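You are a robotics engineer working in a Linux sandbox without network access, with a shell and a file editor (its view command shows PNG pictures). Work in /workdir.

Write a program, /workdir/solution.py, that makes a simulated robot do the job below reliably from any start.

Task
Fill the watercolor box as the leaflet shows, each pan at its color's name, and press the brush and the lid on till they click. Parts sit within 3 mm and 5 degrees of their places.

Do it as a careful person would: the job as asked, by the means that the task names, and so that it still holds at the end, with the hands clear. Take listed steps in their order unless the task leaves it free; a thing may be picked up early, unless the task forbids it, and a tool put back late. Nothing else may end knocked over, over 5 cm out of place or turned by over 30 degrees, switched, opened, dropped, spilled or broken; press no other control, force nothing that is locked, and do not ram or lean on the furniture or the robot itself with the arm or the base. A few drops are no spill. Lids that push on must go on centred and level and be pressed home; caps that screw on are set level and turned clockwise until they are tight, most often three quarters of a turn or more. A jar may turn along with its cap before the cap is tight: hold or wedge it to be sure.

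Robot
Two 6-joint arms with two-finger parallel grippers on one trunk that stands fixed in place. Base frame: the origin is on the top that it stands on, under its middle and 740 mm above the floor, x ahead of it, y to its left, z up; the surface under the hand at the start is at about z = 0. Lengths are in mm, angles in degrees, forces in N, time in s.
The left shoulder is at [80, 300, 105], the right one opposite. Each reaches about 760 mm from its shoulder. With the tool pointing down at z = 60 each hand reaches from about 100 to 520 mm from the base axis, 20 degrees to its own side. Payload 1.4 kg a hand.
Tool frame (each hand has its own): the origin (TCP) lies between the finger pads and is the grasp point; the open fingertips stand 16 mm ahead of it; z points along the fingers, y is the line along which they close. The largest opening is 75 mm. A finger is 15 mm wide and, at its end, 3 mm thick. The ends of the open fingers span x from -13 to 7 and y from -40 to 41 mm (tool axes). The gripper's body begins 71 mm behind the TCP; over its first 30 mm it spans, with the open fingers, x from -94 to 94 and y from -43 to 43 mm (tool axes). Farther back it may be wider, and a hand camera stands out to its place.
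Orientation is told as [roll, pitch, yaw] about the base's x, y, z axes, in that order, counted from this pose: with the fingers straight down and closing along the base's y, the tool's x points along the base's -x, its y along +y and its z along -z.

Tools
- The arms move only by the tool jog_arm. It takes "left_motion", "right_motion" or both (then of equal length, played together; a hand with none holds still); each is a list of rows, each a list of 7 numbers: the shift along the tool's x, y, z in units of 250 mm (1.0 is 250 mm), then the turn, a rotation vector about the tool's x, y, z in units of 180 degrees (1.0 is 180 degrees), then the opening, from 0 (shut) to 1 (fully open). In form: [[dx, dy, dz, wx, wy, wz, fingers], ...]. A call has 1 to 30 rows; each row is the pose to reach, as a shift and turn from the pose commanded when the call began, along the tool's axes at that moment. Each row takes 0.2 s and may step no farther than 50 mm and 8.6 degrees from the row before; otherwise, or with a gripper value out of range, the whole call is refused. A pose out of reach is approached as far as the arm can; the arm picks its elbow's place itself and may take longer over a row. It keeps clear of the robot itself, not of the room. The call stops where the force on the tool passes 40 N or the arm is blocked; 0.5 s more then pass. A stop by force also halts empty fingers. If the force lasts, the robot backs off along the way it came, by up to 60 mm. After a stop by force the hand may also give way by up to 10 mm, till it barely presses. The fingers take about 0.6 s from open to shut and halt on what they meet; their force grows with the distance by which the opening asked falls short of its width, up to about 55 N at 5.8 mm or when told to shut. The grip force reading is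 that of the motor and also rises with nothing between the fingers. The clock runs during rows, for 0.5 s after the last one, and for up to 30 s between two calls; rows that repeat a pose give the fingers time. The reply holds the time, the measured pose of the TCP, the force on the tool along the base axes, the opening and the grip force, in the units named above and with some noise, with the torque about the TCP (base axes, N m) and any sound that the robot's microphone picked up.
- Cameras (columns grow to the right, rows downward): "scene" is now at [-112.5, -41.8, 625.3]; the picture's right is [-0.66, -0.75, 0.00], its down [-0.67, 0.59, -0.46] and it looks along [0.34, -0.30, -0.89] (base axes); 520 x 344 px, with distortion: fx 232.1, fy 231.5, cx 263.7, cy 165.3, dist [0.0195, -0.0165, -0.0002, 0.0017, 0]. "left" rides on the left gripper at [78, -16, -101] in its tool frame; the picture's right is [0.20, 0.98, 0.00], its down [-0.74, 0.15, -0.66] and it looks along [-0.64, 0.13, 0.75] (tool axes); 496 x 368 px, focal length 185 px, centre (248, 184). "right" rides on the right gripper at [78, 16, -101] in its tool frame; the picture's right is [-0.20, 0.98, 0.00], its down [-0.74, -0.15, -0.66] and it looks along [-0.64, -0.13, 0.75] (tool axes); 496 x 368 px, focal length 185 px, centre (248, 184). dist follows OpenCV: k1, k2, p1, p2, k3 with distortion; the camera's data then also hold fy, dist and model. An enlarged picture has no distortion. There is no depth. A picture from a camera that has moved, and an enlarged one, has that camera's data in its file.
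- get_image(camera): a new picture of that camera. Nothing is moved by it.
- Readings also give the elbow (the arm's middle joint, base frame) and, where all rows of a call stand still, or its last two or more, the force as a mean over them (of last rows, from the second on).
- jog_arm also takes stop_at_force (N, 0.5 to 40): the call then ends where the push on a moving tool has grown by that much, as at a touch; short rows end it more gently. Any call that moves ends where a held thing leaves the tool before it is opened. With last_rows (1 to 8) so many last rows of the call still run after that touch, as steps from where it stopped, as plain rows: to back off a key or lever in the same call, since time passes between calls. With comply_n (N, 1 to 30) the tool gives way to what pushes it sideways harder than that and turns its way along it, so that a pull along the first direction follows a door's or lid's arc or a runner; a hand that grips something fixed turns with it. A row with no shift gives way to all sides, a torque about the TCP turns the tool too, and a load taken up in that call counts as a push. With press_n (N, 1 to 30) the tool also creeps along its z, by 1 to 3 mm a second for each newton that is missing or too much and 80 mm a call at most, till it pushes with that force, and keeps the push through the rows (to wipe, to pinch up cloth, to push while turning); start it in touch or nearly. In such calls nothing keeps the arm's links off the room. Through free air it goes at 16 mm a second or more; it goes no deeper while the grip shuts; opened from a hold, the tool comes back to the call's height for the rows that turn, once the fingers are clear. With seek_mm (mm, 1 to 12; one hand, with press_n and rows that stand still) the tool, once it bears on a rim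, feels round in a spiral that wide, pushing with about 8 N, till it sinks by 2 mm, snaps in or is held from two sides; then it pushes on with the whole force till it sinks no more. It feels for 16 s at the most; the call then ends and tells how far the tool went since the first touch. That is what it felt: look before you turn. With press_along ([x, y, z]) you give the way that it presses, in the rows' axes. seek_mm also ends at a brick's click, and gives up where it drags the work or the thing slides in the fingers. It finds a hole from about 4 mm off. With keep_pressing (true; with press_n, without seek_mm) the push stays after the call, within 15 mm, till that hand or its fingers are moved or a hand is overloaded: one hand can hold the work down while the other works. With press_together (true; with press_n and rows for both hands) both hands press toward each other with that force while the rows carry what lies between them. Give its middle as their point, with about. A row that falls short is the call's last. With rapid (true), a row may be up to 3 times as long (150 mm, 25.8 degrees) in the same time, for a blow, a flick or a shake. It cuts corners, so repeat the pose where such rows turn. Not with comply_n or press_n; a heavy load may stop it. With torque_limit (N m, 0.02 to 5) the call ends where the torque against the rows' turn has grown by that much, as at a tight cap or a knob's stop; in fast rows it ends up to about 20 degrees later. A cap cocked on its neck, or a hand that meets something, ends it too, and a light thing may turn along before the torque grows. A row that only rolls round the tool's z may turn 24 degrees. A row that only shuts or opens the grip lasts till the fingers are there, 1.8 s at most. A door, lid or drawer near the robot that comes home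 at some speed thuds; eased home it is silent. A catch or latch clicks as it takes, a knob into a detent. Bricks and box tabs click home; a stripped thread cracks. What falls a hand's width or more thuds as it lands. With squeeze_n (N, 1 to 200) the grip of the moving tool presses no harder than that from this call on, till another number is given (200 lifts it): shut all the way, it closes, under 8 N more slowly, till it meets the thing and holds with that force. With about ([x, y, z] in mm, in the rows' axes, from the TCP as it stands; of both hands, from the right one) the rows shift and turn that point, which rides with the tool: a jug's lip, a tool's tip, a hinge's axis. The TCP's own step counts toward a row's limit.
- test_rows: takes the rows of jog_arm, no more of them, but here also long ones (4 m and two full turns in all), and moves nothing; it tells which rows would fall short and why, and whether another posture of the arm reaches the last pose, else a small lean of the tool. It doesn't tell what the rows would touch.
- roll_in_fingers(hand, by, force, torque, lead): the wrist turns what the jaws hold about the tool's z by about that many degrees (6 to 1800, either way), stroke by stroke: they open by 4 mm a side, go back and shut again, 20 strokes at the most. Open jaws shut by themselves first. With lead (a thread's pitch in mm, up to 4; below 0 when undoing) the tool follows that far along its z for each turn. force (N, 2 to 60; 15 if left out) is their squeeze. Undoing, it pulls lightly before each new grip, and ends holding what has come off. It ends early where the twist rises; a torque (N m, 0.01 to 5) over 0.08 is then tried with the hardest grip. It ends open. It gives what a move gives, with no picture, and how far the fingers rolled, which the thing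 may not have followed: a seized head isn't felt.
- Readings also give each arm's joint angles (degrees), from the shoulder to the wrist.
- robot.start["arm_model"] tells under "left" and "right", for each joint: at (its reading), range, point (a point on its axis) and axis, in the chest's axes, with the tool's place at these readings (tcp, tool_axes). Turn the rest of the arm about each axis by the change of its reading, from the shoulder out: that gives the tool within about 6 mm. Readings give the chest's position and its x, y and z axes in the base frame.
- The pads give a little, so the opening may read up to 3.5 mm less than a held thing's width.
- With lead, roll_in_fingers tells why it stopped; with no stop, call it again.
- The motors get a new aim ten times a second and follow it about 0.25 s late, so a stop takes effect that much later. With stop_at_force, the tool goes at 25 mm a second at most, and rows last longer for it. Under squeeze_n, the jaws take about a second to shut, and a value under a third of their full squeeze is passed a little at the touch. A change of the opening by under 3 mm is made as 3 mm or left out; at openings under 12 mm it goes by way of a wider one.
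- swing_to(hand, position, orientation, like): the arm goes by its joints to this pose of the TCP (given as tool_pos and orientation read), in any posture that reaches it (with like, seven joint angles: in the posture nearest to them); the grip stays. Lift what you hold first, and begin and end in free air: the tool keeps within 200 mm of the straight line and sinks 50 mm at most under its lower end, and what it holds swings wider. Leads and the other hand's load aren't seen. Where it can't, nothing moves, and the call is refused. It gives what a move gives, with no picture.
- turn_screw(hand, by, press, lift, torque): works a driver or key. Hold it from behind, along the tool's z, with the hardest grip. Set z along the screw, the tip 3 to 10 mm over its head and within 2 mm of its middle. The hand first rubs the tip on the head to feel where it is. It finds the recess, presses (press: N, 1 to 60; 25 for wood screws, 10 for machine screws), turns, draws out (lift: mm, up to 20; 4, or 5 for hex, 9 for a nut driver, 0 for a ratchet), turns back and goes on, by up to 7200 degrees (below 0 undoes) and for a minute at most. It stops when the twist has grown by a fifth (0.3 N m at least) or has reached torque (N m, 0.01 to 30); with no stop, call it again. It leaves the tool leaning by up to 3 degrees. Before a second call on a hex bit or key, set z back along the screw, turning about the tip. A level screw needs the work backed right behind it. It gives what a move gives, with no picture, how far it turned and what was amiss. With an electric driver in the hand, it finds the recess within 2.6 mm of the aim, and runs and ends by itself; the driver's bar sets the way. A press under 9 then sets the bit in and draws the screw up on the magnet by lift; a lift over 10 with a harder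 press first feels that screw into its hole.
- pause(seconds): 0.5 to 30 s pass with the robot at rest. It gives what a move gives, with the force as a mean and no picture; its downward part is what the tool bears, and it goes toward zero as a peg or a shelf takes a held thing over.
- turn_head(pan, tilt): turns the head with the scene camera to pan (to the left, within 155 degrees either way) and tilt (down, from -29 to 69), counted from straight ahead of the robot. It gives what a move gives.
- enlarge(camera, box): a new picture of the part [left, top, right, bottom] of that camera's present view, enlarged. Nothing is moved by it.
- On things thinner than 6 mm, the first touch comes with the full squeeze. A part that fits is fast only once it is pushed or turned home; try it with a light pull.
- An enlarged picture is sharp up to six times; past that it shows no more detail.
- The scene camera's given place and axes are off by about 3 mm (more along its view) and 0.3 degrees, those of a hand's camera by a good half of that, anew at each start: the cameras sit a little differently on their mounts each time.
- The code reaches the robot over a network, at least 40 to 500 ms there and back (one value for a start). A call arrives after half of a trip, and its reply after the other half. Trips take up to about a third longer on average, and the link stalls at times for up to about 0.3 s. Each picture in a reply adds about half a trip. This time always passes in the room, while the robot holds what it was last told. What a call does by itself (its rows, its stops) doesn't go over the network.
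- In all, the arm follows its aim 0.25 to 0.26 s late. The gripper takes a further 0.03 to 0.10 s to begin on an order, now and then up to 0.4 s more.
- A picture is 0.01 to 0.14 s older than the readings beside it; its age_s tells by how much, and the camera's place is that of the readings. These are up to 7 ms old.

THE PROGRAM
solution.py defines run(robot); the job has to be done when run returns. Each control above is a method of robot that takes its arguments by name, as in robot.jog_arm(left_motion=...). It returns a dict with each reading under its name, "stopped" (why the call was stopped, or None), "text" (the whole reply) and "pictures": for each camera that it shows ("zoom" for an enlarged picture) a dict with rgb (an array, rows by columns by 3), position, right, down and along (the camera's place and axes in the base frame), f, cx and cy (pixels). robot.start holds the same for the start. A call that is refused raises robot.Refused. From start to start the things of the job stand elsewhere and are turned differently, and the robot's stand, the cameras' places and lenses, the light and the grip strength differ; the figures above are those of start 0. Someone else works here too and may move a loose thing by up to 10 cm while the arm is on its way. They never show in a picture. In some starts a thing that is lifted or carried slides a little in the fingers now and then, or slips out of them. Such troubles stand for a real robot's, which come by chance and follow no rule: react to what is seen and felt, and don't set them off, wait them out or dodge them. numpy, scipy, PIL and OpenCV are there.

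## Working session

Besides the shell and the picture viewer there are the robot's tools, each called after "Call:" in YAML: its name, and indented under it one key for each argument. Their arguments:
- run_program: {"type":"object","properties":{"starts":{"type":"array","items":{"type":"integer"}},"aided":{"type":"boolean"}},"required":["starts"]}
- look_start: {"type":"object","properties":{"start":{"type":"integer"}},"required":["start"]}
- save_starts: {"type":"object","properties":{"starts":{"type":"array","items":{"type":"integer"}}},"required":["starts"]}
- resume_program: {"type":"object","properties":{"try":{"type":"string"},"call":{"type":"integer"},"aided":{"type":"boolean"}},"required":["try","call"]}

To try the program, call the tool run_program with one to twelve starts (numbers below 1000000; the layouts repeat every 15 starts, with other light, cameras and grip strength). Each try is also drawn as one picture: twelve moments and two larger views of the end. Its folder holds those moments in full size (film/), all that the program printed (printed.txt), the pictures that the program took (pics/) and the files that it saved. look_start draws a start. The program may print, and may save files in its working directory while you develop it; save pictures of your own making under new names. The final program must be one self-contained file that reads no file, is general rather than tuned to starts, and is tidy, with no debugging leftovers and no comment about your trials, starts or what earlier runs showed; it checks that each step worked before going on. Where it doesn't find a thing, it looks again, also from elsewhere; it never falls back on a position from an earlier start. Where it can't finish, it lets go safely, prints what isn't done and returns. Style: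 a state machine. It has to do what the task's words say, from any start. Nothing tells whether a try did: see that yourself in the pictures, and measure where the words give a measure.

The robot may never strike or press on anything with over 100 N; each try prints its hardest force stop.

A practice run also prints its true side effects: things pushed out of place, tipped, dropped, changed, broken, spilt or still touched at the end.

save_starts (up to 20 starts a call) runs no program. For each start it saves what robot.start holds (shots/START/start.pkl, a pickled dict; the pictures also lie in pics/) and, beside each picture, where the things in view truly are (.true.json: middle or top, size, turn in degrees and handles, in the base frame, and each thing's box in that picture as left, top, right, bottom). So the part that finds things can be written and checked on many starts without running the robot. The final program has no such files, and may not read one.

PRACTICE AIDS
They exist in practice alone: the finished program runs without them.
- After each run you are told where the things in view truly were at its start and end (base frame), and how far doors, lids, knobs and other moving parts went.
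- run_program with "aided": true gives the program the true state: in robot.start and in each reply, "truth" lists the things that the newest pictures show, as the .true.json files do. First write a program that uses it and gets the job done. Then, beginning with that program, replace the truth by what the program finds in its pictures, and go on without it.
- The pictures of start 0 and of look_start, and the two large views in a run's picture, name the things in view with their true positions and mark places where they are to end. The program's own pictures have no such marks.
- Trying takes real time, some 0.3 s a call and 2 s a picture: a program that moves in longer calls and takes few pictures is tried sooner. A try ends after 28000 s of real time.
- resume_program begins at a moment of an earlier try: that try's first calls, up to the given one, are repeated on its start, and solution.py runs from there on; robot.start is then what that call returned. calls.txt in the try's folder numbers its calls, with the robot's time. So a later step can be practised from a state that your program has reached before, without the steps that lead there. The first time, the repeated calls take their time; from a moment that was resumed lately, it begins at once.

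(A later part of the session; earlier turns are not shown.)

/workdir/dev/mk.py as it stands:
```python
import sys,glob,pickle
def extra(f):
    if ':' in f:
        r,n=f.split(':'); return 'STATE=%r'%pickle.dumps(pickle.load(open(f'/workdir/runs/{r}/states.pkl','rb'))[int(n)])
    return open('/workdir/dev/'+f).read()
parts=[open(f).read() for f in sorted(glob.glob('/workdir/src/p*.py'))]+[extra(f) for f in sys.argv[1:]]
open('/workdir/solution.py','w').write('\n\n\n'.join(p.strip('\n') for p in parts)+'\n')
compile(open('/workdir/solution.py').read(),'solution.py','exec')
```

```bash
cd /workdir; cut -c1-200 runs/040_start10/log.txt | head -90
```

```text
   7   548   go right True [ -0. -40.  90.  84.  -0.  -0.]
  16   548   leaflet (607,141,22.9|10) 0.91 tilt 7 true [588.0, 252.0, 143.0] yaw 10.0 tilt 7 z [0.0, 286.0]
  16   548   search tray:5 brus:? lid:10
  16   548 CHOOSE  
  16   548 SHOVE brush 
  16   548   stroke plan_to_shove [-11.2  65.    0. ] left c2.9 at [-95.  -19.3  12.8] lean 15 q [-20.  47.  55.  63.   1. -32.] true [588.0, 252.0, 143.0] yaw 10.0 tilt 7 z [0.0, 286.0]
  17   548   tips left 0.85/1.00/1 [-2.8  1.2  0.3]
  18   567   go left True [-54.  24.  89.  23.  -0.  -0.]
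  19   567   tray 0.74/0.94/4 [-0.1  0.1  0.  -0.  -0.  -0. ]
  20   571   go left True [-45.  37.  65.  48.   5. -62.]
  21   571   tray 0.83/0.90/4 [-0.2 -0.   0.  -0.   0.  -0.1]
  22   576   go left True [-62.  36.  67.  48.  -3.  63.]
  23   576   tray 0.81/0.66/13 [ 0.1 -1.4  0.1  0.  -0.1 -0.1]
  23   576   taught left 3 1.3 [-3.1 -1.2 -0.2 -0.  -1.2 -0.5  0.2  0.4 -0.3 -0.2 -0.7  0.   0.  -0.  -0.5]
  25   583   go left True [-19.  47.  47.  71.   1. -31.]
  29   596   go left True [ -3. -39.  89.  85.  -2.  -2.]
  38   596   leaflet (592,167,0.5|4) 0.95 tilt 0 true [586.0, 264.0, 133.0] yaw 5.0 tilt 0 z [0.0, 265.0]
  38   596 CHOOSE brush left
  38   596 FIND brush left
  47   596   search brus:6
  47   596 PREPARE brush left
  47   596   plan left cost 15.5 w 10 lean 20 tip [ 0.   0.  -0.8] spot None 
  47   596   plan right cost 25.7 w 4 lean 10 tip [42.5  0.  18. ] spot (220,0,0.0|-109) 
  48   596   tips right 0.81/1.00/1 [-0.   0.5 -0. ]
  49   629   go right True [22. 15. 88. 63.  0.  1.]
  50   629   tray 0.76/0.93/4 [-0.1  0.2  0.  -0.  -0.   0. ]
  51   633   go right True [ 32.  29.  71.  80.   2. -62.]
  52   633   tray 0.86/0.87/4 [-0.2 -0.5  0.2 -0.  -0.   0.1]
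  53   638   go right True [12. 30. 69. 82.  2. 57.]
  54   638   tray 0.91/0.73/4 [ 0.5  0.7  0.1 -0.2 -0.1 -0.1]
  54   638   taught right 3 2.2 [-6.8 -3.8 -1.9 -0.4 -0.6 -0.8 -0.1  0.2 -0.4 -2.6  2.4  0.   0.   0.4 -0.2]
  54   638 CHOOSE tray right
  54   638 PREPARE brush right
  54   638   plan right cost 14.3 w 10 lean 25 tip [0.  0.  0.8] spot (240,-60,5.0|120) 
  54   638   plan right cost 24.8 w 4 lean 10 tip [42.5  0.  18. ] spot (220,0,0.0|-109) 
  54   638 REACH tray right
  55   657   go right True [17. 15. 94. 63.  8. 33.]
  56   657   tray 0.80/0.89/1 [-0.4  0.6 -0.5  0.3 -0.2  0.1]
  56   657   see True - (394,-167,0.0|-109) (394,-167,0.0|-109) true [399.0, -165.0, 14.0] yaw -109.0 tilt 0 z [0.0, 28.0]
  56   657 GRASP tray right
  59   662 DRAW_IN tray right
  64   673   tray 0.80/0.97/1 [-0.5  1.4 -0.2  0.1  0.1 -0.5]
  64   673   see True - (242,-13,0.0|-111) (244,-14,0.0|-112) true [248.0, -13.0, 14.0] yaw -111.0 tilt 0 z [0.0, 28.0]
  64   673 CHOOSE tray right
  64   673 PREPARE brush right
  64   673   plan left cost 4.9 w 10 lean 10 tip [ 0.   0.  -1.7] spot None 
  65   679   go right True [ -1. -40.  90.  84.  -1.  -0.]
  65   679 REACH brush left
  66   683   go left True [-21.  46.  52.  74.  -4. -27.]
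  67   683   see True 0.93/0.84/8 (487,123,17.0|6) (490,122,16.7|6) true [493.0, 126.0, 17.0] yaw 6.0 tilt 47 z [10.0, 24.0]
  67   683 GRASP brush left
  73   690   load True 0.88/0.49/1 [0.2 0.1 1.5 0.  1.  0.1] w 8.5
  74   692 CARRY brush left
  75   696   go left True [-54.  15.  98.  61.  10.  57.]
  76   696   tray 0.87/0.89/1 [ 0.1 -0.8  0.3 -0.1  0.  -0.2]
  77   696   load True 0.90/0.52/1 [-0.8  0.2  1.7  0.   0.2 -0. ] w 8.5
  77   696   offset [-6.   1.  40.3  0.4 -1.   0.2] F [2.4, -3.4, 0.7] [-6.1  1.  41. ]
  78   698 CLIP brush left
  80   699   tray 0.89/0.89/1 [-0.2 -0.9  0.2  0.1  0.1 -0.2]
  81   699   load True 0.94/0.51/1 [-0.7  0.3  1.8  0.   0.3  0.1] w 8.5
  81   699   offset [ 0.3 -0.7 14.5 -0.1 -0.1  0. ] F [0.7, -0.8, 1.8] [-0. -1. 16.]
  83   701   tray 0.89/0.89/1 [-0.7 -0.5  0.1  0.1  0.1 -0.1]
  83   701   offset [ 0.4 -0.7 14.1 -0.2 -0.1  0. ] F [-0.9, 1.2, 1.0] [-0. -1. 15.]
  85   702   tray 0.88/0.89/1 [-0.9 -0.1  0.1  0.1  0.1 -0. ]
  85   702   offset [ 0.5 -0.5 13.8 -0.2 -0.   0. ] F [-0.7, 0.2, 0.4] [-0. -1. 15.]
  87   704   tray 0.88/0.89/1 [-1.1  0.4  0.1  0.1  0.1  0.1]
  87   704   offset [-0.1  0.2 13.5  0.1  0.1 -0.3] F [-1.7, 1.9, -0.8] [-0.4 -0.  15. ]
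  89   706   tray 0.85/0.89/1 [-0.9 -0.2  0.3  0.3  0.1  0. ]
  90   706   load True 0.90/0.51/1 [-0.6  0.4  1.8  0.   0.5  0.1] w 8.5
  90   706   offset [-0.2  0.   2.8 -0.1  0.3 -0.3] F [0.8, -1.4, 0.9] [-1.3 -0.4  4. ]
  91   711    heard: snap
  91   711 RELEASE brush left
  93   714 CHOOSE brush left
  93   714 PREPARE lid left
  93   714   stroke plan_to_pull [-114.7  -61.3    0. ] right c3.1 at [-102.7  -30.5   40.9] lean 38 q [ 23.  57.  49.  35.  -0. 107.] true [752.0, 42.0, 30.0] yaw 7.0 tilt 0 z [0.0, 60.0]
  93   714 DRAG lid left
  93   714   stroke plan_to_pull [-114.7  -61.3    0. ] right c3.1 at [-102.7  -30.5   40.9] lean 38 q [ 23.  57.  49.  35.  -0. 107.] true [752.0, 42.0, 30.0] yaw 7.0 tilt 0 z [0.0, 60.0]
  94   722   go left True [ -1. -40.  90.  84.  -1.  -1.]
  96   728   go right True [ 23.  53.  52.  37.  -0. 106.]
  98   730   see True 0.93/1.00/2 (742,39,0.0|7) (746,38,-0.2|7) true [752.0, 42.0, 30.0] yaw 7.0 tilt 0 z [0.0, 60.0]
  98   730   stroke plan_to_pull [-115.3  -60.1    0. ] right c3.4 at [-102.7  -30.5   40.9] lean 38 q [ 23.  59.  47.  36.  -0. 107.] true [752.0, 42.0, 30.0] yaw 7.0 tilt 0 z [0.0, 60.0]
 100   735   go right True [ 23.  53.  51.  38.  -0. 107.]
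 104   748 CHOOSE lid right
 104   748 FIND lid right
 105   751   go right True [  0. -40.  90.  84.   1.  -0.]
 114   751   search lid:9
 114   751 PREPARE lid right
 114   751   stroke plan_to_pull [-112.4  -65.2    0. ] right c1.1 at [-67.4 -34.1  39.3] lean 25 q [21. 48. 58. 49.  0. 83.] true [641.0, -13.0, 30.0] yaw 7.0 tilt 0 z [0.0, 60.0]
 114   751 DRAG lid right
 114   751   stroke plan_to_pull [-112.4  -65.2    0. ] right c1.1 at [-67.4 -34.1  39.3] lean 25 q [21. 48. 58. 49.  0. 83.] true [641.0, -13.0, 30.0] yaw 7.0 tilt 0 z [0.0, 60.0]
```

View /workdir/runs/040_start10/film.png

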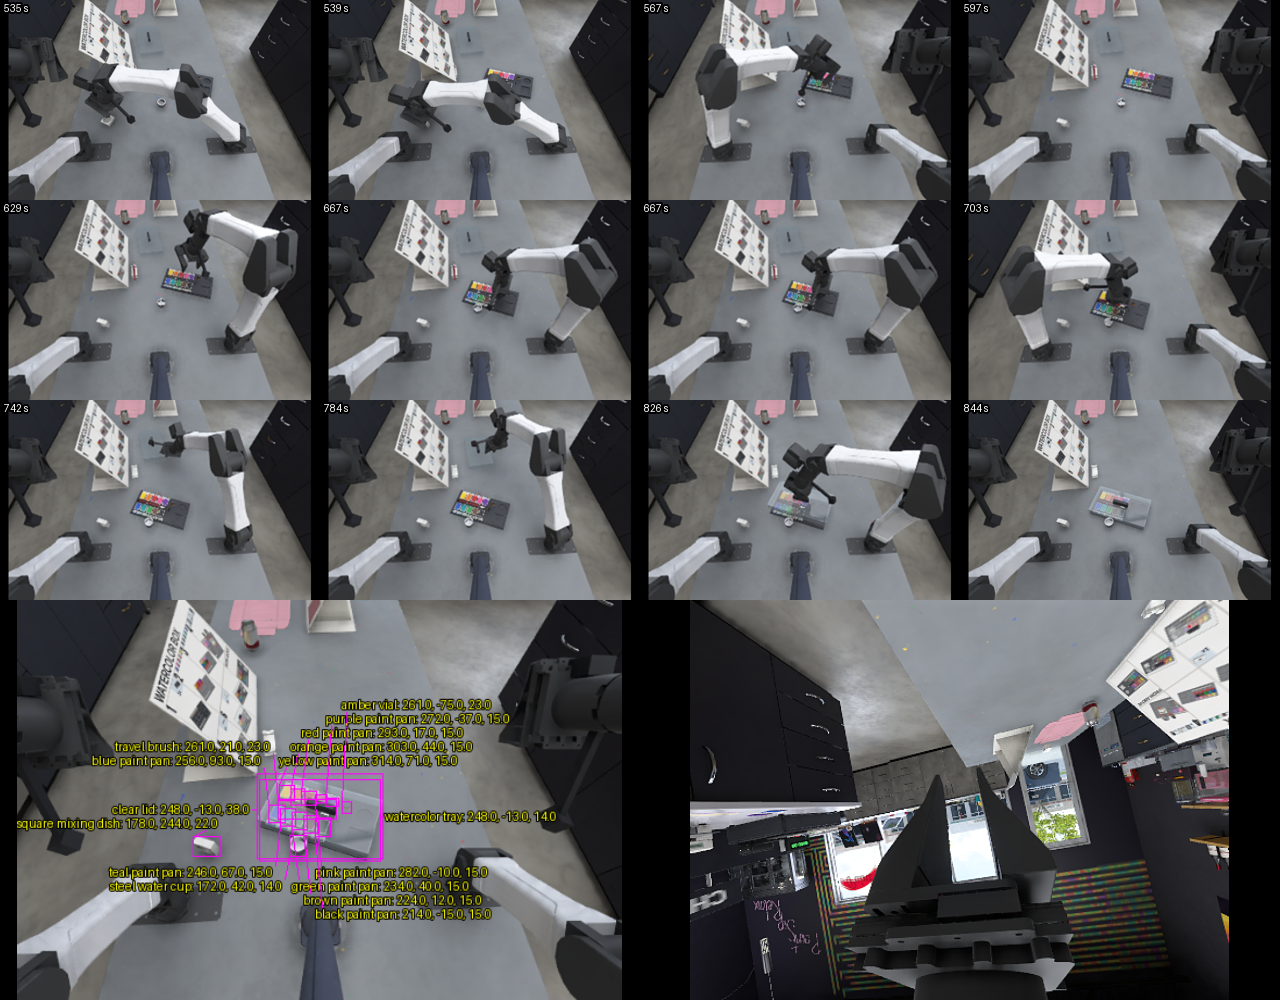

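```bash
cd /workdir/dev; python3 mk.py log.py; cp -r ../src ../src_040
```

```text
(no output)
```

Call:
run_program:
  starts: [40,31,48,50,21,26,34,30,42,44]
  aided: true

```text
start 40: the program ran to its end; ended at 746 s after 612 calls; force stops 0; side effects: none; picture: runs/041_start40/film.png
truly, at the start (base frame, mm): watercolor tray middle [457.0, -87.0, 14.0], turned -108.0 degrees; yellow paint pan middle [191.0, -163.0, 7.0], turned -118.0 degrees; orange paint pan middle [185.0, -268.0, 7.0], turned 166.0 degrees; red paint pan middle [67.0, 121.0, 7.0], turned 161.0 degrees; pink paint pan middle [79.0, -27.0, 7.0], turned -107.0 degrees; purple paint pan middle [53.0, -152.0, 7.0], turned -33.0 degrees; blue paint pan middle [301.0, 85.0, 7.0], turned -42.0 degrees; teal paint pan middle [243.0, 144.0, 7.0], turned 31.0 degrees; green paint pan middle [207.0, -6.0, 7.0], turned -3.0 degrees; brown paint pan middle [279.0, -102.0, 7.0], turned -76.0 degrees; black paint pan middle [122.0, 114.0, 7.0], turned -152.0 degrees; amber vial middle [358.0, 113.0, 15.0], turned -35.0 degrees; steel water cup middle [271.0, -18.0, 14.0], turned -121.0 degrees; square mixing dish middle [197.0, 232.0, 9.0], turned 154.0 degrees; clear lid middle [752.0, 42.0, 30.0], turned 7.0 degrees; leaflet middle [588.0, 252.0, 143.0], turned 10.0 degrees
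truly, at the end (base frame, mm): watercolor tray middle [239.0, -15.0, 14.0], turned -111.0 degrees; yellow paint pan middle [305.0, 69.0, 15.0], turned -111.0 degrees; orange paint pan middle [294.0, 42.0, 15.0], turned 69.0 degrees; red paint pan middle [284.0, 15.0, 15.0], turned -111.0 degrees; pink paint pan middle [274.0, -12.0, 15.0], turned 69.0 degrees; purple paint pan middle [263.0, -39.0, 15.0], turned -111.0 degrees; blue paint pan middle [247.0, 92.0, 15.0], turned -111.0 degrees; teal paint pan middle [237.0, 65.0, 15.0], turned -111.0 degrees; green paint pan middle [226.0, 38.0, 15.0], turned 69.0 degrees; brown paint pan middle [216.0, 11.0, 15.0], turned -111.0 degrees; black paint pan middle [206.0, -17.0, 15.0], turned -111.0 degrees; amber vial middle [253.0, -76.0, 23.0], turned -41.0 degrees; steel water cup middle [234.0, -118.0, 22.0], turned 40.0 degrees; square mixing dish middle [178.0, -94.0, 17.0], turned 70.0 degrees; travel brush middle [252.0, 19.0, 23.0], turned -111.0 degrees; clear lid middle [239.0, -15.0, 38.0], turned 69.0 degrees
The box is filled and closed.
real 1415 sim 746

start 31: the program ran to its end; ended at 800 s after 635 calls; force stops 0; side effects: none; picture: runs/041_start31/film.png
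truly, at the start (base frame, mm): watercolor tray middle [533.0, 147.0, 14.0], turned -15.0 degrees; yellow paint pan middle [248.0, 9.0, 7.0], turned 32.0 degrees; orange paint pan middle [467.0, -32.0, 7.0], turned 101.0 degrees; red paint pan middle [98.0, 9.0, 7.0], turned 53.0 degrees; pink paint pan middle [295.0, -72.0, 7.0], turned -159.0 degrees; purple paint pan middle [327.0, -157.0, 7.0], turned 27.0 degrees; blue paint pan middle [213.0, 189.0, 7.0], turned 10.0 degrees; teal paint pan middle [263.0, 118.0, 7.0], turned 28.0 degrees; green paint pan middle [298.0, 66.0, 7.0], turned -28.0 degrees; brown paint pan middle [368.0, 61.0, 7.0], turned 154.0 degrees; black paint pan middle [135.0, 199.0, 7.0], turned -26.0 degrees; amber vial middle [526.0, 386.0, 15.0], turned 61.0 degrees; steel water cup middle [292.0, 225.0, 14.0], turned -165.0 degrees; square mixing dish middle [109.0, 130.0, 9.0], turned -3.0 degrees; travel brush middle [385.0, 310.0, 17.0], turned 68.0 degrees; clear lid middle [697.0, 395.0, 30.0], turned 143.0 degrees
truly, at the end (base frame, mm): watercolor tray middle [237.0, -11.0, 14.0], turned -4.0 degrees; yellow paint pan middle [137.0, 27.0, 15.0], turned -4.0 degrees; orange paint pan middle [166.0, 25.0, 15.0], turned 176.0 degrees; red paint pan middle [196.0, 23.0, 15.0], turned 176.0 degrees; pink paint pan middle [225.0, 21.0, 15.0], turned 176.0 degrees; purple paint pan middle [343.0, 112.0, 7.0], turned 75.0 degrees; blue paint pan middle [133.0, -35.0, 15.0], turned -4.0 degrees; teal paint pan middle [162.0, -37.0, 15.0], turned -4.0 degrees; green paint pan middle [191.0, -40.0, 15.0], turned -4.0 degrees; brown paint pan middle [220.0, -41.0, 15.0], turned 176.0 degrees; black paint pan middle [249.0, -43.0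, 15.0], turned -4.0 degrees; amber vial middle [293.0, 19.0, 23.0], turned 51.0 degrees; steel water cup middle [339.0, 12.0, 22.0], turned -160.0 degrees; square mixing dish middle [331.0, -48.0, 17.0], turned -4.0 degrees; travel brush middle [201.0, -9.0, 23.0], turned -4.0 degrees; clear lid middle [697.0, 395.0, 30.0], turned 143.0 degrees
purple: it is not where it was
purple: it, or the tray, is nowhere to be seen
purple: it is not where it was
purple: it, or the tray, is nowhere to be seen
brown: it is not where it was
cup: it does not sit in its place
Not done: purple, cup, lid
real 1536 sim 800

start 48: the program ran to its end; ended at 600 s after 617 calls; force stops 0; side effects: none; picture: runs/041_start48/film.png
truly, at the start (base frame, mm): watercolor tray middle [239.0, -251.0, 14.0], turned -84.0 degrees; yellow paint pan middle [277.0, 25.0, 7.0], turned -158.0 degrees; orange paint pan middle [199.0, -62.0, 7.0], turned 176.0 degrees; red paint pan middle [385.0, 115.0, 7.0], turned 82.0 degrees; pink paint pan middle [109.0, 100.0, 7.0], turned -164.0 degrees; purple paint pan middle [171.0, 134.0, 7.0], turned -14.0 degrees; blue paint pan middle [435.0, -63.0, 7.0], turned -100.0 degrees; teal paint pan middle [336.0, -9.0, 7.0], turned -88.0 degrees; green paint pan middle [267.0, -58.0, 7.0], turned -100.0 degrees; brown paint pan middle [38.0, -114.0, 7.0], turned 83.0 degrees; black paint pan middle [420.0, 2.0, 7.0], turned 151.0 degrees; amber vial middle [92.0, -52.0, 15.0], turned -75.0 degrees; steel water cup middle [414.0, -133.0, 14.0], turned 164.0 degrees; square mixing dish middle [483.0, 35.0, 9.0], turned 108.0 degrees; travel brush middle [404.0, -401.0, 17.0], turned -84.0 degrees; clear lid middle [253.0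, -592.0, 30.0], turned 90.0 degrees
truly, at the end (base frame, mm): watercolor tray middle [239.0, -251.0, 14.0], turned -83.0 degrees; yellow paint pan middle [258.0, -146.0, 15.0], turned -83.0 degrees; orange paint pan middle [261.0, -175.0, 15.0], turned 97.0 degrees; red paint pan middle [264.0, -204.0, 15.0], turned 97.0 degrees; pink paint pan middle [267.0, -233.0, 15.0], turned 97.0 degrees; purple paint pan middle [271.0, -261.0, 15.0], turned -83.0 degrees; blue paint pan middle [196.0, -153.0, 15.0], turned -83.0 degrees; teal paint pan middle [199.0, -182.0, 15.0], turned -84.0 degrees; green paint pan middle [203.0, -211.0, 15.0], turned -83.0 degrees; brown paint pan middle [206.0, -240.0, 15.0], turned 97.0 degrees; black paint pan middle [209.0, -268.0, 15.0], turned -83.0 degrees; amber vial middle [278.0, -294.0, 23.0], turned 21.0 degrees; steel water cup middle [281.0, -346.0, 22.0], turned 140.0 degrees; square mixing dish middle [220.0, -350.0, 17.0], turned 7.0 degrees; travel brush middle [235.0, -215.0, 23.0], turned -84.0 degrees; clear lid middle [253.0, -592.0, 30.0], turned 90.0 degrees
vial: it does not sit in its place
vial: it, or the tray, is nowhere to be seen
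vial: it, or the tray, is nowhere to be seen
vial: it, or the tray, is nowhere to be seen
Not done: vial, lid
real 1159 sim 600

start 50: the program ran to its end; ended at 735 s after 627 calls; force stops 0; side effects: none; picture: runs/041_start50/film.png
truly, at the start (base frame, mm): watercolor tray middle [211.0, 64.0, 14.0], turned -158.0 degrees; yellow paint pan middle [339.0, 223.0, 7.0], turned -7.0 degrees; orange paint pan middle [218.0, 371.0, 7.0], turned 156.0 degrees; red paint pan middle [308.0, 387.0, 7.0], turned 105.0 degrees; pink paint pan middle [261.0, 457.0, 7.0], turned 29.0 degrees; blue paint pan middle [316.0, 323.0, 7.0], turned -86.0 degrees; teal paint pan middle [423.0, 301.0, 7.0], turned 67.0 degrees; green paint pan middle [270.0, 261.0, 7.0], turned -51.0 degrees; brown paint pan middle [127.0, 225.0, 7.0], turned -71.0 degrees; black paint pan middle [413.0, 368.0, 7.0], turned -86.0 degrees; amber vial middle [468.0, 375.0, 15.0], turned 102.0 degrees; steel water cup middle [377.0, 487.0, 14.0], turned 119.0 degrees; square mixing dish middle [437.0, 168.0, 9.0], turned -157.0 degrees; travel brush middle [449.0, 35.0, 17.0], turned -92.0 degrees; clear lid middle [255.0, -251.0, 30.0], turned 86.0 degrees; wine can middle [510.0, -475.0, 48.0], turned 90.0 degrees
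truly, at the end (base frame, mm): watercolor tray middle [211.0, 64.0, 14.0], turned -158.0 degrees; yellow paint pan middle [316.0, 74.0, 15.0], turned -158.0 degrees; orange paint pan middle [290.0, 62.0, 15.0], turned 22.0 degrees; red paint pan middle [263.0, 51.0, 15.0], turned 22.0 degrees; pink paint pan middle [236.0, 40.0, 15.0], turned 22.0 degrees; blue paint pan middle [293.0, 131.0, 15.0], turned 22.0 degrees; teal paint pan middle [267.0, 120.0, 15.0], turned 22.0 degrees; green paint pan middle [240.0, 109.0, 15.0], turned 22.0 degrees; brown paint pan middle [213.0, 98.0, 15.0], turned -158.0 degrees; black paint pan middle [186.0, 87.0, 15.0], turned 22.0 degrees; amber vial middle [179.0, 6.0, 23.0], turned -90.0 degrees; steel water cup middle [131.0, -2.0, 22.0], turned -143.0 degrees; square mixing dish middle [111.0, 55.0, 17.0], turned -158.0 degrees; travel brush middle [244.0, 77.0, 23.0], turned -158.0 degrees; clear lid middle [255.0, -251.0, 30.0], turned 86.0 degrees; wine can middle [510.0, -475.0, 48.0], turned 90.0 degrees
truly, parts that move: pink tray right back ear turns from 90 (shut) to 0 (open) degrees: 0 at the start, 0 to 0 on the way, 0 at the end; pink tray right inner wall turns from 90 (shut) to 0 (open) degrees: 0 at the start, 0 to 0 on the way, 0 at the end; pink tray right wall top turns from 90 (shut) to 0 (open) degrees: 0 at the start, 0 to 0 on the way, 0 at the end
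yellow: it is not where it was
purple: the fingers did not get down beside it
purple: the fingers did not get down beside it
purple: the fingers did not get down beside it
purple: the fingers did not get down beside it
purple: the fingers did not get down beside it
purple: the fingers did not get down beside it
purple: the fingers did not get down beside it
purple: the fingers did not get down beside it
vial: it does not sit in its place
vial: it, or the tray, is nowhere to be seen
vial: it, or the tray, is nowhere to be seen
vial: it is not where it was
Not done: purple, vial, lid
real 1301 sim 735

start 21: the program ran to its end; ended at 564 s after 485 calls; force stops 0; side effects: none; picture: runs/041_start21/film.png
truly, at the start (base frame, mm): watercolor tray middle [508.0, -145.0, 14.0], turned 74.0 degrees; yellow paint pan middle [254.0, 7.0, 7.0], turned -137.0 degrees; orange paint pan middle [243.0, -83.0, 7.0], turned -20.0 degrees; red paint pan middle [167.0, 90.0, 7.0], turned 95.0 degrees; pink paint pan middle [92.0, 24.0, 7.0], turned 81.0 degrees; purple paint pan middle [242.0, -137.0, 7.0], turned 76.0 degrees; blue paint pan middle [343.0, 133.0, 7.0], turned -59.0 degrees; teal paint pan middle [340.0, 66.0, 7.0], turned -6.0 degrees; green paint pan middle [346.0, -34.0, 7.0], turned -20.0 degrees; brown paint pan middle [317.0, -138.0, 7.0], turned -63.0 degrees; black paint pan middle [193.0, 17.0, 7.0], turned 10.0 degrees; amber vial middle [182.0, -144.0, 15.0], turned -66.0 degrees; steel water cup middle [409.0, 110.0, 14.0], turned -33.0 degrees; square mixing dish middle [239.0, 149.0, 9.0], turned 10.0 degrees; travel brush middle [534.0, 63.0, 17.0], turned 1.0 degrees; clear lid middle [785.0, -134.0, 30.0],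 turned -142.0 degrees
truly, at the end (base frame, mm): watercolor tray middle [252.0, -11.0, 14.0], turned 72.0 degrees; yellow paint pan middle [191.0, -98.0, 15.0], turned -108.0 degrees; orange paint pan middle [200.0, -71.0, 15.0], turned -108.0 degrees; red paint pan middle [209.0, -43.0, 15.0], turned 72.0 degrees; pink paint pan middle [218.0, -16.0, 15.0], turned 72.0 degrees; purple paint pan middle [227.0, 12.0, 15.0], turned 72.0 degrees; blue paint pan middle [250.0, -117.0, 15.0], turned 72.0 degrees; teal paint pan middle [259.0, -90.0, 15.0], turned -108.0 degrees; green paint pan middle [268.0, -62.0, 15.0], turned 72.0 degrees; brown paint pan middle [277.0, -35.0, 15.0], turned -108.0 degrees; black paint pan middle [286.0, -8.0, 15.0], turned 72.0 degrees; amber vial middle [235.0, 51.0, 23.0], turned 159.0 degrees; steel water cup middle [255.0, 93.0, 22.0], turned -54.0 degrees; square mixing dish middle [311.0, 71.0, 17.0], turned -108.0 degrees; travel brush middle [241.0, -45.0, 23.0], turned 71.0 degrees; clear lid middle [252.0, -11.0, 38.0], turned -108.0 degrees
The box is filled and closed.
real 1144 sim 564

start 26: the program ran to its end; ended at 559 s after 415 calls; force stops 0; side effects: none; picture: runs/041_start26/film.png
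truly, at the start (base frame, mm): watercolor tray middle [256.0, -292.0, 14.0], turned -86.0 degrees; yellow paint pan middle [227.0, -57.0, 7.0], turned 153.0 degrees; orange paint pan middle [82.0, -42.0, 7.0], turned 38.0 degrees; red paint pan middle [400.0, 115.0, 7.0], turned -55.0 degrees; pink paint pan middle [256.0, 31.0, 7.0], turned 140.0 degrees; purple paint pan middle [129.0, 75.0, 7.0], turned 88.0 degrees; blue paint pan middle [439.0, -167.0, 7.0], turned -82.0 degrees; teal paint pan middle [377.0, -110.0, 7.0], turned -92.0 degrees; green paint pan middle [315.0, -97.0, 7.0], turned 73.0 degrees; brown paint pan middle [87.0, -144.0, 7.0], turned 121.0 degrees; black paint pan middle [491.0, -84.0, 7.0], turned -80.0 degrees; amber vial middle [173.0, -460.0, 15.0], turned 103.0 degrees; steel water cup middle [390.0, -296.0, 14.0], turned -65.0 degrees; square mixing dish middle [434.0, -13.0, 9.0], turned 170.0 degrees; travel brush middle [399.0, -409.0, 17.0], turned -62.0 degrees; clear lid middle [161.0, -663.0, 30.0], turned -24.0 degrees
truly, at the end (base frame, mm): watercolor tray middle [256.0, -292.0, 14.0], turned -86.0 degrees; yellow paint pan middle [280.0, -188.0, 15.0], turned 94.0 degrees; orange paint pan middle [282.0, -217.0, 15.0], turned 95.0 degrees; red paint pan middle [284.0, -245.0, 15.0], turned -86.0 degrees; pink paint pan middle [287.0, -274.0, 15.0], turned 94.0 degrees; purple paint pan middle [289.0, -303.0, 15.0], turned -86.0 degrees; blue paint pan middle [217.0, -192.0, 15.0], turned -85.0 degrees; teal paint pan middle [220.0, -221.0, 15.0], turned -86.0 degrees; green paint pan middle [222.0, -250.0, 15.0], turned -86.0 degrees; brown paint pan middle [224.0, -279.0, 15.0], turned 94.0 degrees; black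 paint pan middle [227.0, -308.0, 15.0], turned 94.0 degrees; amber vial middle [295.0, -342.0, 23.0], turned -28.0 degrees; steel water cup middle [295.0, -388.0, 22.0], turned -90.0 degrees; square mixing dish middle [234.0, -389.0, 17.0], turned -176.0 degrees; travel brush middle [254.0, -256.0, 23.0], turned -85.0 degrees; clear lid middle [256.0, -292.0, 38.0], turned -86.0 degrees
The box is filled and closed.
real 994 sim 559

start 34: the program ran to its end; ended at 621 s after 519 calls; force stops 0; side effects: none; picture: runs/041_start34/film.png
truly, at the start (base frame, mm): watercolor tray middle [503.0, -43.0, 14.0], turned 3.0 degrees; yellow paint pan middle [261.0, 21.0, 7.0], turned 17.0 degrees; orange paint pan middle [255.0, -67.0, 7.0], turned -18.0 degrees; red paint pan middle [92.0, 121.0, 7.0], turned -107.0 degrees; pink paint pan middle [166.0, 50.0, 7.0], turned 99.0 degrees; purple paint pan middle [213.0, -175.0, 7.0], turned 117.0 degrees; blue paint pan middle [377.0, 112.0, 7.0], turned -41.0 degrees; teal paint pan middle [298.0, 92.0, 7.0], turned 89.0 degrees; green paint pan middle [321.0, -53.0, 7.0], turned -34.0 degrees; brown paint pan middle [334.0, -215.0, 7.0], turned -112.0 degrees; black paint pan middle [316.0, 41.0, 7.0], turned -18.0 degrees; amber vial middle [285.0, 137.0, 15.0], turned 15.0 degrees; steel water cup middle [420.0, -163.0, 14.0], turned -75.0 degrees; square mixing dish middle [105.0, -48.0, 9.0], turned 77.0 degrees; travel brush middle [605.0, 118.0, 17.0], turned -29.0 degrees; clear lid middle [785.0, -20.0, 30.0], turned 83.0 degrees
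truly, at the end (base frame, mm): watercolor tray middle [244.0, -7.0, 14.0], turned 7.0 degrees; yellow paint pan middle [139.0, 12.0, 15.0], turned 7.0 degrees; orange paint pan middle [168.0, 15.0, 15.0], turned 7.0 degrees; red paint pan middle [197.0, 18.0, 15.0], turned -173.0 degrees; pink paint pan middle [226.0, 22.0, 15.0], turned 7.0 degrees; purple paint pan middle [254.0, 25.0, 15.0], turned 7.0 degrees; blue paint pan middle [146.0, -50.0, 15.0], turned 7.0 degrees; teal paint pan middle [175.0, -47.0, 15.0], turned -173.0 degrees; green paint pan middle [204.0, -43.0, 15.0], turned 7.0 degrees; brown paint pan middle [233.0, -40.0, 15.0], turned -173.0 degrees; black paint pan middle [261.0, -36.0, 15.0], turned 7.0 degrees; amber vial middle [292.0, 34.0, 23.0], turned 41.0 degrees; steel water cup middle [338.0, 35.0, 22.0], turned 156.0 degrees; square mixing dish middle [342.0, -26.0, 17.0], turned 7.0 degrees; travel brush middle [208.0, -11.0, 23.0], turned 7.0 degrees; clear lid middle [244.0, -7.0, 38.0], turned 6.0 degrees
vial: it is not where it was
The box is filled and closed.
real 1159 sim 621

start 30: the program ran to its end; ended at 533 s after 430 calls; force stops 0; side effects: none; picture: runs/041_start30/film.png
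truly, at the start (base frame, mm): watercolor tray middle [293.0, -309.0, 14.0], turned -90.0 degrees; yellow paint pan middle [185.0, 10.0, 7.0], turned -116.0 degrees; orange paint pan middle [109.0, -27.0, 7.0], turned -58.0 degrees; red paint pan middle [260.0, -6.0, 7.0], turned 47.0 degrees; pink paint pan middle [267.0, 71.0, 7.0], turned 133.0 degrees; purple paint pan middle [109.0, 43.0, 7.0], turned 160.0 degrees; blue paint pan middle [439.0, -116.0, 7.0], turned -81.0 degrees; teal paint pan middle [318.0, -84.0, 7.0], turned -160.0 degrees; green paint pan middle [189.0, -204.0, 7.0], turned 171.0 degrees; brown paint pan middle [224.0, -95.0, 7.0], turned 74.0 degrees; black paint pan middle [372.0, -134.0, 7.0], turned -128.0 degrees; amber vial middle [147.0, -271.0, 15.0], turned 74.0 degrees; steel water cup middle [432.0, -270.0, 14.0], turned -76.0 degrees; square mixing dish middle [419.0, 50.0, 9.0], turned -57.0 degrees; travel brush middle [430.0, -419.0, 17.0], turned -75.0 degrees; clear lid middle [208.0, -689.0, 30.0], turned 37.0 degrees
truly, at the end (base frame, mm): watercolor tray middle [293.0, -309.0, 14.0], turned -90.0 degrees; yellow paint pan middle [324.0, -207.0, 15.0], turned 90.0 degrees; orange paint pan middle [324.0, -236.0, 15.0], turned -90.0 degrees; red paint pan middle [324.0, -265.0, 15.0], turned 90.0 degrees; pink paint pan middle [324.0, -293.0, 15.0], turned 90.0 degrees; purple paint pan middle [324.0, -322.0, 15.0], turned 90.0 degrees; blue paint pan middle [262.0, -207.0, 15.0], turned 90.0 degrees; teal paint pan middle [262.0, -235.0, 15.0], turned 90.0 degrees; green paint pan middle [261.0, -264.0, 15.0], turned -90.0 degrees; brown paint pan middle [262.0, -294.0, 15.0], turned -90.0 degrees; black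 paint pan middle [262.0, -322.0, 15.0], turned 90.0 degrees; amber vial middle [328.0, -361.0, 23.0], turned 43.0 degrees; steel water cup middle [324.0, -408.0, 22.0], turned -106.0 degrees; square mixing dish middle [264.0, -404.0, 20.0], turned -90.0 degrees; travel brush middle [293.0, -273.0, 23.0], turned -89.0 degrees; clear lid middle [293.0, -309.0, 38.0], turned 90.0 degrees
black: it is not where it was
The box is filled and closed.
real 1048 sim 533

start 42: the program ran to its end; ended at 555 s after 499 calls; force stops 0; side effects: none; picture: runs/041_start42/film.png
truly, at the start (base frame, mm): watercolor tray middle [274.0, -252.0, 14.0], turned -93.0 degrees; yellow paint pan middle [249.0, 75.0, 7.0], turned -119.0 degrees; orange paint pan middle [89.0, 44.0, 7.0], turned 13.0 degrees; red paint pan middle [344.0, 92.0, 7.0], turned -77.0 degrees; pink paint pan middle [210.0, 210.0, 7.0], turned 99.0 degrees; purple paint pan middle [196.0, 117.0, 7.0], turned -15.0 degrees; blue paint pan middle [443.0, -91.0, 7.0], turned -7.0 degrees; teal paint pan middle [282.0, -71.0, 7.0], turned -155.0 degrees; green paint pan middle [369.0, -58.0, 7.0], turned -48.0 degrees; brown paint pan middle [152.0, 8.0, 7.0], turned 172.0 degrees; black paint pan middle [301.0, 10.0, 7.0], turned 116.0 degrees; amber vial middle [456.0, -342.0, 15.0], turned -127.0 degrees; steel water cup middle [411.0, -183.0, 14.0], turned 24.0 degrees; square mixing dish middle [443.0, 195.0, 9.0], turned -9.0 degrees; travel brush middle [388.0, -330.0, 17.0], turned -90.0 degrees; clear lid middle [261.0, -568.0, 30.0], turned 177.0 degrees
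truly, at the end (base frame, mm): watercolor tray middle [274.0, -252.0, 14.0], turned -93.0 degrees; yellow paint pan middle [310.0, -151.0, 15.0], turned -93.0 degrees; orange paint pan middle [309.0, -180.0, 15.0], turned -93.0 degrees; red paint pan middle [308.0, -209.0, 15.0], turned -92.0 degrees; pink paint pan middle [306.0, -239.0, 15.0], turned -93.0 degrees; purple paint pan middle [304.0, -267.0, 15.0], turned 87.0 degrees; blue paint pan middle [249.0, -149.0, 15.0], turned 87.0 degrees; teal paint pan middle [247.0, -177.0, 15.0], turned -93.0 degrees; green paint pan middle [245.0, -206.0, 15.0], turned 87.0 degrees; brown paint pan middle [244.0, -235.0, 15.0], turned 87.0 degrees; black paint pan middle [242.0, -264.0, 15.0], turned -93.0 degrees; amber vial middle [307.0, -307.0, 23.0], turned -24.0 degrees; steel water cup middle [300.0, -353.0, 22.0], turned -9.0 degrees; square mixing dish middle [239.0, -346.0, 17.0], turned 177.0 degrees; travel brush middle [276.0, -216.0, 23.0], turned -93.0 degrees; clear lid middle [274.0, -252.0, 38.0], turned -93.0 degrees
The box is filled and closed.
real 1033 sim 555

start 44: the program ran to its end; ended at 504 s after 444 calls; force stops 0; side effects: none; picture: runs/041_start44/film.png
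truly, at the start (base frame, mm): watercolor tray middle [276.0, -325.0, 14.0], turned -97.0 degrees; yellow paint pan middle [244.0, -25.0, 7.0], turned 89.0 degrees; orange paint pan middle [147.0, -43.0, 7.0], turned 152.0 degrees; red paint pan middle [409.0, 19.0, 7.0], turned 0.0 degrees; pink paint pan middle [357.0, 34.0, 7.0], turned -94.0 degrees; purple paint pan middle [226.0, 53.0, 7.0], turned 133.0 degrees; blue paint pan middle [405.0, -215.0, 7.0], turned 176.0 degrees; teal paint pan middle [306.0, -49.0, 7.0], turned -87.0 degrees; green paint pan middle [297.0, -141.0, 7.0], turned -97.0 degrees; brown paint pan middle [214.0, -144.0, 7.0], turned -172.0 degrees; black paint pan middle [437.0, -122.0, 7.0], turned -104.0 degrees; amber vial middle [440.0, -441.0, 15.0], turned 124.0 degrees; steel water cup middle [128.0, -163.0, 14.0], turned -53.0 degrees; square mixing dish middle [441.0, -52.0, 9.0], turned 68.0 degrees; travel brush middle [406.0, -336.0, 17.0], turned -81.0 degrees; clear lid middle [301.0, -596.0, 30.0], turned -169.0 degrees
truly, at the end (base frame, mm): watercolor tray middle [276.0, -325.0, 14.0], turned -97.0 degrees; yellow paint pan middle [319.0, -228.0, 15.0], turned -97.0 degrees; orange paint pan middle [315.0, -257.0, 15.0], turned 83.0 degrees; red paint pan middle [312.0, -286.0, 15.0], turned -97.0 degrees; pink paint pan middle [308.0, -314.0, 15.0], turned -97.0 degrees; purple paint pan middle [304.0, -343.0, 15.0], turned 82.0 degrees; blue paint pan middle [258.0, -220.0, 15.0], turned 83.0 degrees; teal paint pan middle [254.0, -249.0, 15.0], turned -97.0 degrees; green paint pan middle [251.0, -278.0, 15.0], turned 82.0 degrees; brown paint pan middle [247.0, -307.0, 15.0], turned 83.0 degrees; black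 paint pan middle [243.0, -335.0, 15.0], turned 83.0 degrees; amber vial middle [303.0, -382.0, 23.0], turned -138.0 degrees; steel water cup middle [294.0, -427.0, 22.0], turned -180.0 degrees; square mixing dish middle [234.0, -417.0, 17.0], turned 83.0 degrees; travel brush middle [280.0, -290.0, 23.0], turned -97.0 degrees; clear lid middle [276.0, -325.0, 38.0], turned 83.0 degrees
The box is filled and closed.
real 949 sim 504
```

```bash
cd /workdir; for s in 31; do grep -n -E "purple|purp|search" runs/041_start$s/log.txt | cut -c1-220 | head -40; done; echo; grep -n -A14 "INSERT cup" runs/041_start31/log.txt | cut -c1-200 | head -50
```

```text
3:   9     0   search tray:7 oran:6 pink:6 yell:5 red:4 purp:6 teal:5 brow:5 blue:4 gree:6 blac:5 vial:? dish:5 cup:5 brus:6 lid:?
9:  22    28   search tray:7 oran:6 pink:6 yell:5 red:4 purp:6 teal:5 brow:5 blue:4 gree:6 blac:5 vial:6 dish:5 cup:5 brus:6 lid:7
141: 138   159 PREPARE purple left
143: 138   159 REACH purple left
146: 140   165 GRASP purple left
148: 145   171 CARRY purple left
152: 148   175 SET_DOWN purple left
154: 152   180 CHOOSE purple left
155: 152   180 PREPARE purple left
157: 152   180 REACH purple left
161: 156   184   search purp:?
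162: 156   184 !! purple: it is not where it was
163: 156   184 RECOVER purple left
164: 157   187 CHOOSE purple left
165: 157   187 FIND purple left
167: 167   191   search purp:?
170: 178   203   search purp:?
174: 182   218   search purp:?
184: 192   240   search purp:?
187: 196   250   search purp:?
190: 200   260   search purp:?
193: 205   273   search purp:?
195: 209   292   search purp:?
197: 222   309   search purp:?
198: 233   318   search purp:?
199: 233   318 !! purple: it, or the tray, is nowhere to be seen
200: 233   318 RECOVER purple left
201: 233   318 CHOOSE purple left
202: 233   318 FIND purple left
203: 242   318   search purp:?
206: 253   335   search purp:?
210: 257   349   search purp:3
211: 257   349 PREPARE purple left
213: 257   349 REACH purple left
217: 261   353   search purp:?
218: 261   353 !! purple: it is not where it was
219: 261   353 RECOVER purple left
220: 262   356 CHOOSE purple left
221: 262   356 FIND purple left
223: 272   360   search purp:?

491: 547   693 INSERT cup left
492- 549   694   tray 0.85/0.19/1 [-1.7  0.4  2.3  0.3 -0.1  0.1]
493- 550   694   load True 0.75/0.78/4 [ 0.9  0.1  0.4  0.1 -0.2  0. ] w 36.0
494- 550   694   offset [ 0.4  1.5  3.6 -0.6  0.9 -0.1] F [9.9, -3.2, 1.5] [-2.7 -0.   6.8]
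495- 552   695   tray 0.85/0.18/1 [-1.6 -1.3  2.7  0.2 -0.2 -0.2]
496- 552   695   offset [-0.1  1.8  7.8 -0.2  0.3  0. ] F [9.6, -1.9, 1.1] [-2.7 -0.   9.8]
497- 554   696   tray 0.88/0.19/1 [-1.6 -1.4  2.5  0.3 -0.2  0.1]
498- 554   696   offset [-0.4 -0.6  7.4 -0.1 -0.2 -0.3] F [6.4, -0.7, 0.9] [-3.2 -2.2  9.8]
499- 556   697   tray 0.88/0.17/1 [-1.6 -1.1  1.5  0.3 -0.1 -0.1]
500- 556   697   offset [ 1.  -0.3 12.  -0.1 -0.3  0.1] F [-6.2, 1.3, -1.1] [-2.2 -2.  13.8]
501- 558   699   tray 0.70/0.18/1 [-2.  -1.   1.   0.2 -0.3  0.3]
502- 559   699   load True 0.74/0.80/4 [ 1.   0.1  0.4  0.1 -0.3  0. ] w 36.0
503- 559   699   offset [ 4.  -1.5  2.9  0.3 -0.7 -0.3] F [4.1, -0.8, 6.5] [ 0.2 -3.4  5.8]
504- 559   699 RELEASE cup left
505- 561   702 CHECK cup left
```

```bash
cd /workdir; for s in 48 50; do grep -A26 "INSERT vial" runs/041_start$s/log.txt | cut -c1-200 | head -28; echo; done; grep -A30 "INSERT dish" runs/041_start30/log.txt | cut -c1-200 | head -30;  grep -h "seated" runs/041_*/log.txt | awk '{print $4}' | sort | head -20 | tr '\n' ' '
```

```text
 332   325 INSERT vial right
 334   326   tray 0.83/0.39/1 [ 1.1 -0.8  0.4 -0.8 -0.2  0. ]
 335   326   load True 0.65/0.59/1 [ 5.2 -0.4 -1.7 -0.1 -7.3 -0. ] w 18.5
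 335   326   offset [-0.1  0.   8.1  0.5  0.5  0.1] F [0.5, 0.6, 0.4] [ 2.6 -0.5  8.8]
 337   327   tray 0.81/0.38/1 [ 1.7 -1.2 -0.3 -0.9 -0.2 -0.1]
 338   327   load True 0.68/0.61/1 [ 4.9 -0.3 -1.3 -0.1 -7.2 -0. ] w 18.5
 338   327   offset [ 1.4  0.1  3.5  0.1 -0.3  0.5] F [-2.3, 5.8, 20.2] [3.7 0.3 3.8]
 338   327 RELEASE vial right
 340   331 CHECK vial right
 341   331   tray 0.84/0.45/1 [ 0.6 -1.   1.1 -0.5  0.3  0.1]
 342   331   seated 0.50 [ 0.4 -0.2  5.5 -0.1 -0.5 -0.1] [-5.6 -1.5 -2.2] true [278.0, -294.0, 23.0] yaw 21.0 tilt 66 z [6.0, 39.0]
 343   334   go right True [ 11.   1. 110.  67.   1. -31.]
 344   334   tray 0.78/0.80/1 [-0.2 -0.5  0.3  0.2 -0.1  0. ]
 345   334   seated 0.30 [-0.1 -0.6 -0.5 -0.3  1.4  0.1] [-5.6 -1.5 -2.2] true [278.0, -294.0, 23.0] yaw 21.0 tilt 66 z [6.0, 39.0]
 345   334 !! vial: it does not sit in its place
 345   334 RECOVER vial right
 345   334 CHOOSE vial right
 345   334 FIND vial right
 346   337   go right True [  1. -40.  90.  84.   1.   1.]
 355   337   search vial:?
 356   341   go left True [ 60. -40.  90.  84.   0.   1.]
 357   344   go right True [-59. -40.  90.  84.   1.   0.]
 366   344   search vial:?
 367   349   go left True [  1. -40.  90.  84.   0.  -0.]
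 368   352   go right True [ -2. -40.  90.  84.  -2.  -1.]
 369   353   go right True [  1. -17. 107.  74.   1.  -1.]
 370   353   search vial:?

 375   472 INSERT vial left
 377   473   tray 0.87/0.85/1 [-0.4 -0.3  0.1  0.2 -0.3  0.2]
 378   473   load True 0.76/0.71/1 [ 4.2  0.4 -0.2 -0.  -7.8  0. ] w 18.7
 378   473   offset [ 0.5  0.1  8.9  0.   0.3 -0.1] F [-0.3, -0.4, 1.0] [ 1.3 -1.9  8.8]
 380   474   tray 0.87/0.85/1 [ 0.2 -0.2 -0.   0.2 -0.3  0.1]
 380   474   offset [-0.8 -0.3  7.8 -0.1 -0.  -0.5] F [-1.5, 2.5, 0.5] [ 0.4 -1.6  7.8]
 382   476   tray 0.87/0.84/1 [ 0.3 -0.1  0.5  0.2 -0.3  0.1]
 382   476   offset [-0.4 -1.   6.9  0.1 -0.  -0.1] F [0.3, -2.1, 0.1] [ 1.  -2.9  6.8]
 384   477   tray 0.88/0.85/1 [ 0.1 -0.3  0.1  0.1 -0.2  0.2]
 384   477   offset [ 0.5  1.4  9.1  0.2 -0.4  0.1] F [-1.4, 1.8, 0.0] [ 1.7 -1.   9.8]
 386   479   tray 0.86/0.84/1 [ 0.4 -0.  -0.9  0.2 -0.2  0. ]
 387   479   load True 0.74/0.72/1 [ 4.2  0.4 -0.3  0.  -7.7  0. ] w 18.7
 387   479   offset [ 0.2 -0.5  3.4 -0.3 -0.4  0.2] F [3.1, -5.1, 11.9] [ 1.3 -1.9  3.8]
 387   479 RELEASE vial left
 389   482 CHECK vial left
 390   482   tray 0.84/0.90/1 [-0.4 -0.1  0.5  0.1 -0.2  0.1]
 391   482   seated 0.39 [-0.6 -0.6  1.  -0.6  3.4  0.1] [-1.6  6.8 -3.2] true [179.0, 6.0, 23.0] yaw -90.0 tilt 63 z [5.0, 41.0]
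 392   484   go left True [-63.  21.  87.  69.   1. -36.]
 393   484   tray 0.81/0.76/1 [-0.6  0.8  0.2  0.  -0.2  0.2]
 394   484   seated 0.36 [ 0.6  1.4  0.4 -0.6 -0.4 -0.1] [-1.6  6.8 -3.2] true [179.0, 6.0, 23.0] yaw -90.0 tilt 63 z [5.0, 41.0]
 394   484 !! vial: it does not sit in its place
 394   484 RECOVER vial left
 394   484 CHOOSE vial left
 394   484 FIND vial left
 395   488   go left True [ -2. -40.  90.  84.  -2.  -1.]
 404   488   search vial:?
 405   494   go left True [ 60. -40.  90.  84.   0.   0.]

 340   426 INSERT dish right
 342   427   tray 0.72/0.62/1 [-2.5  0.5 -0.4 -0.1  0.1  0.2]
 343   427   load True 0.96/0.81/1 [-1.4  0.2  2.1  0.2  0.5  0.6] w 43.2
 343   427   offset [ 0.7  1.2  8.5  0.8  0.  -0.3] F [-0.5, -0.2, 2.4] [0.  3.  7.8]
 345   429   tray 0.73/0.63/1 [-2.2  0.5 -0.1 -0.1  0.   0.2]
 345   429   offset [ 0.9  0.5  7.4 -0.2 -0.2 -0.2] F [-1.6, -0.2, -2.1] [1.  2.  6.8]
 347   430   tray 0.74/0.64/1 [-2.4  0.2 -0.1 -0.1  0.1  0.2]
 347   430   offset [ 0.1 -0.8  7.7 -0.2 -0.2  0.2] F [-0.8, 1.1, -2.4] [0.  1.  6.8]
 349   431   tray 0.74/0.64/1 [-1.2  0.4 -0.1 -0.1  0.1 -0.1]
 349   431   offset [-0.5  0.   8.3 -0.1  0.2  0.3] F [-0.1, 1.1, -0.6] [-1.   2.   7.8]
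 351   434   tray 0.72/0.62/1 [-2.5 -0.2 -1.1 -0.2  0.1  0.1]
 352   434   load True 0.78/0.81/4 [ 1.8  0.   1.8  0.4 -7.8  0.2] w 43.2
 352   434   offset [ 0.2  2.1  2.6  8.6  0.2 -0.6] F [-4.4, 1.6, 17.2] [ 0.   1.  -0.2]
 352   434 RELEASE dish right
 354   437 CHECK dish right
 355   437   tray 0.85/0.83/1 [-1.6  0.6  0.   0.2  0.2 -0. ]
 356   437   seated 0.59 [ 0.   2.1  3.3  2.4  0.1 -0.4] [ 0.   1.  -0.2] true [264.0, -405.0, 20.0] yaw -90.0 tilt 9 z [8.0, 32.0]
 356   437 CHOOSE dish right
 356   437 PREPARE cup right
 356   437   plan right cost 0.1 w 38 lean 0 tip [ 0.  0. 12.] spot None 
 356   437 REACH cup right
 357   443   go right True [ 12.  21.  93.  65.   2. -90.]
 358   443   see True 0.81/1.00/2 (429,-269,0.0|-0) (429,-267,-0.1|-0) true [432.0, -270.0, 14.0] yaw -76.0 tilt 0 z [0.0, 28.0]
 358   443 GRASP cup right
 362   448   load True 0.86/0.77/1 [ 0.3 -0.1  0.8  0.1 -0.2 -0. ] w 37.0
 363   450 CARRY cup right
 364   453   go right True [-13.   2. 113.  63.   2. -86.]
 365   453   tray 0.83/0.69/1 [-1.  -0.4  0.1  0.3  0.2 -0.1]
 366   453   load True 0.91/0.78/1 [ 0.4 -0.1  0.7  0.1 -0.2 -0. ] w 37.0
 366   453   offset [-0.2  0.5 40.3 -0.3 -0.   0.2] F [4.3, -1.2, 0.5] [-1.   0.  39.8]
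0.30 0.36 0.37 0.39 0.47 0.50 0.59 0.80 0.82 0.84 0.84 0.84 0.84 0.85 0.85 0.85 0.85 0.86 0.87 0.87 
```

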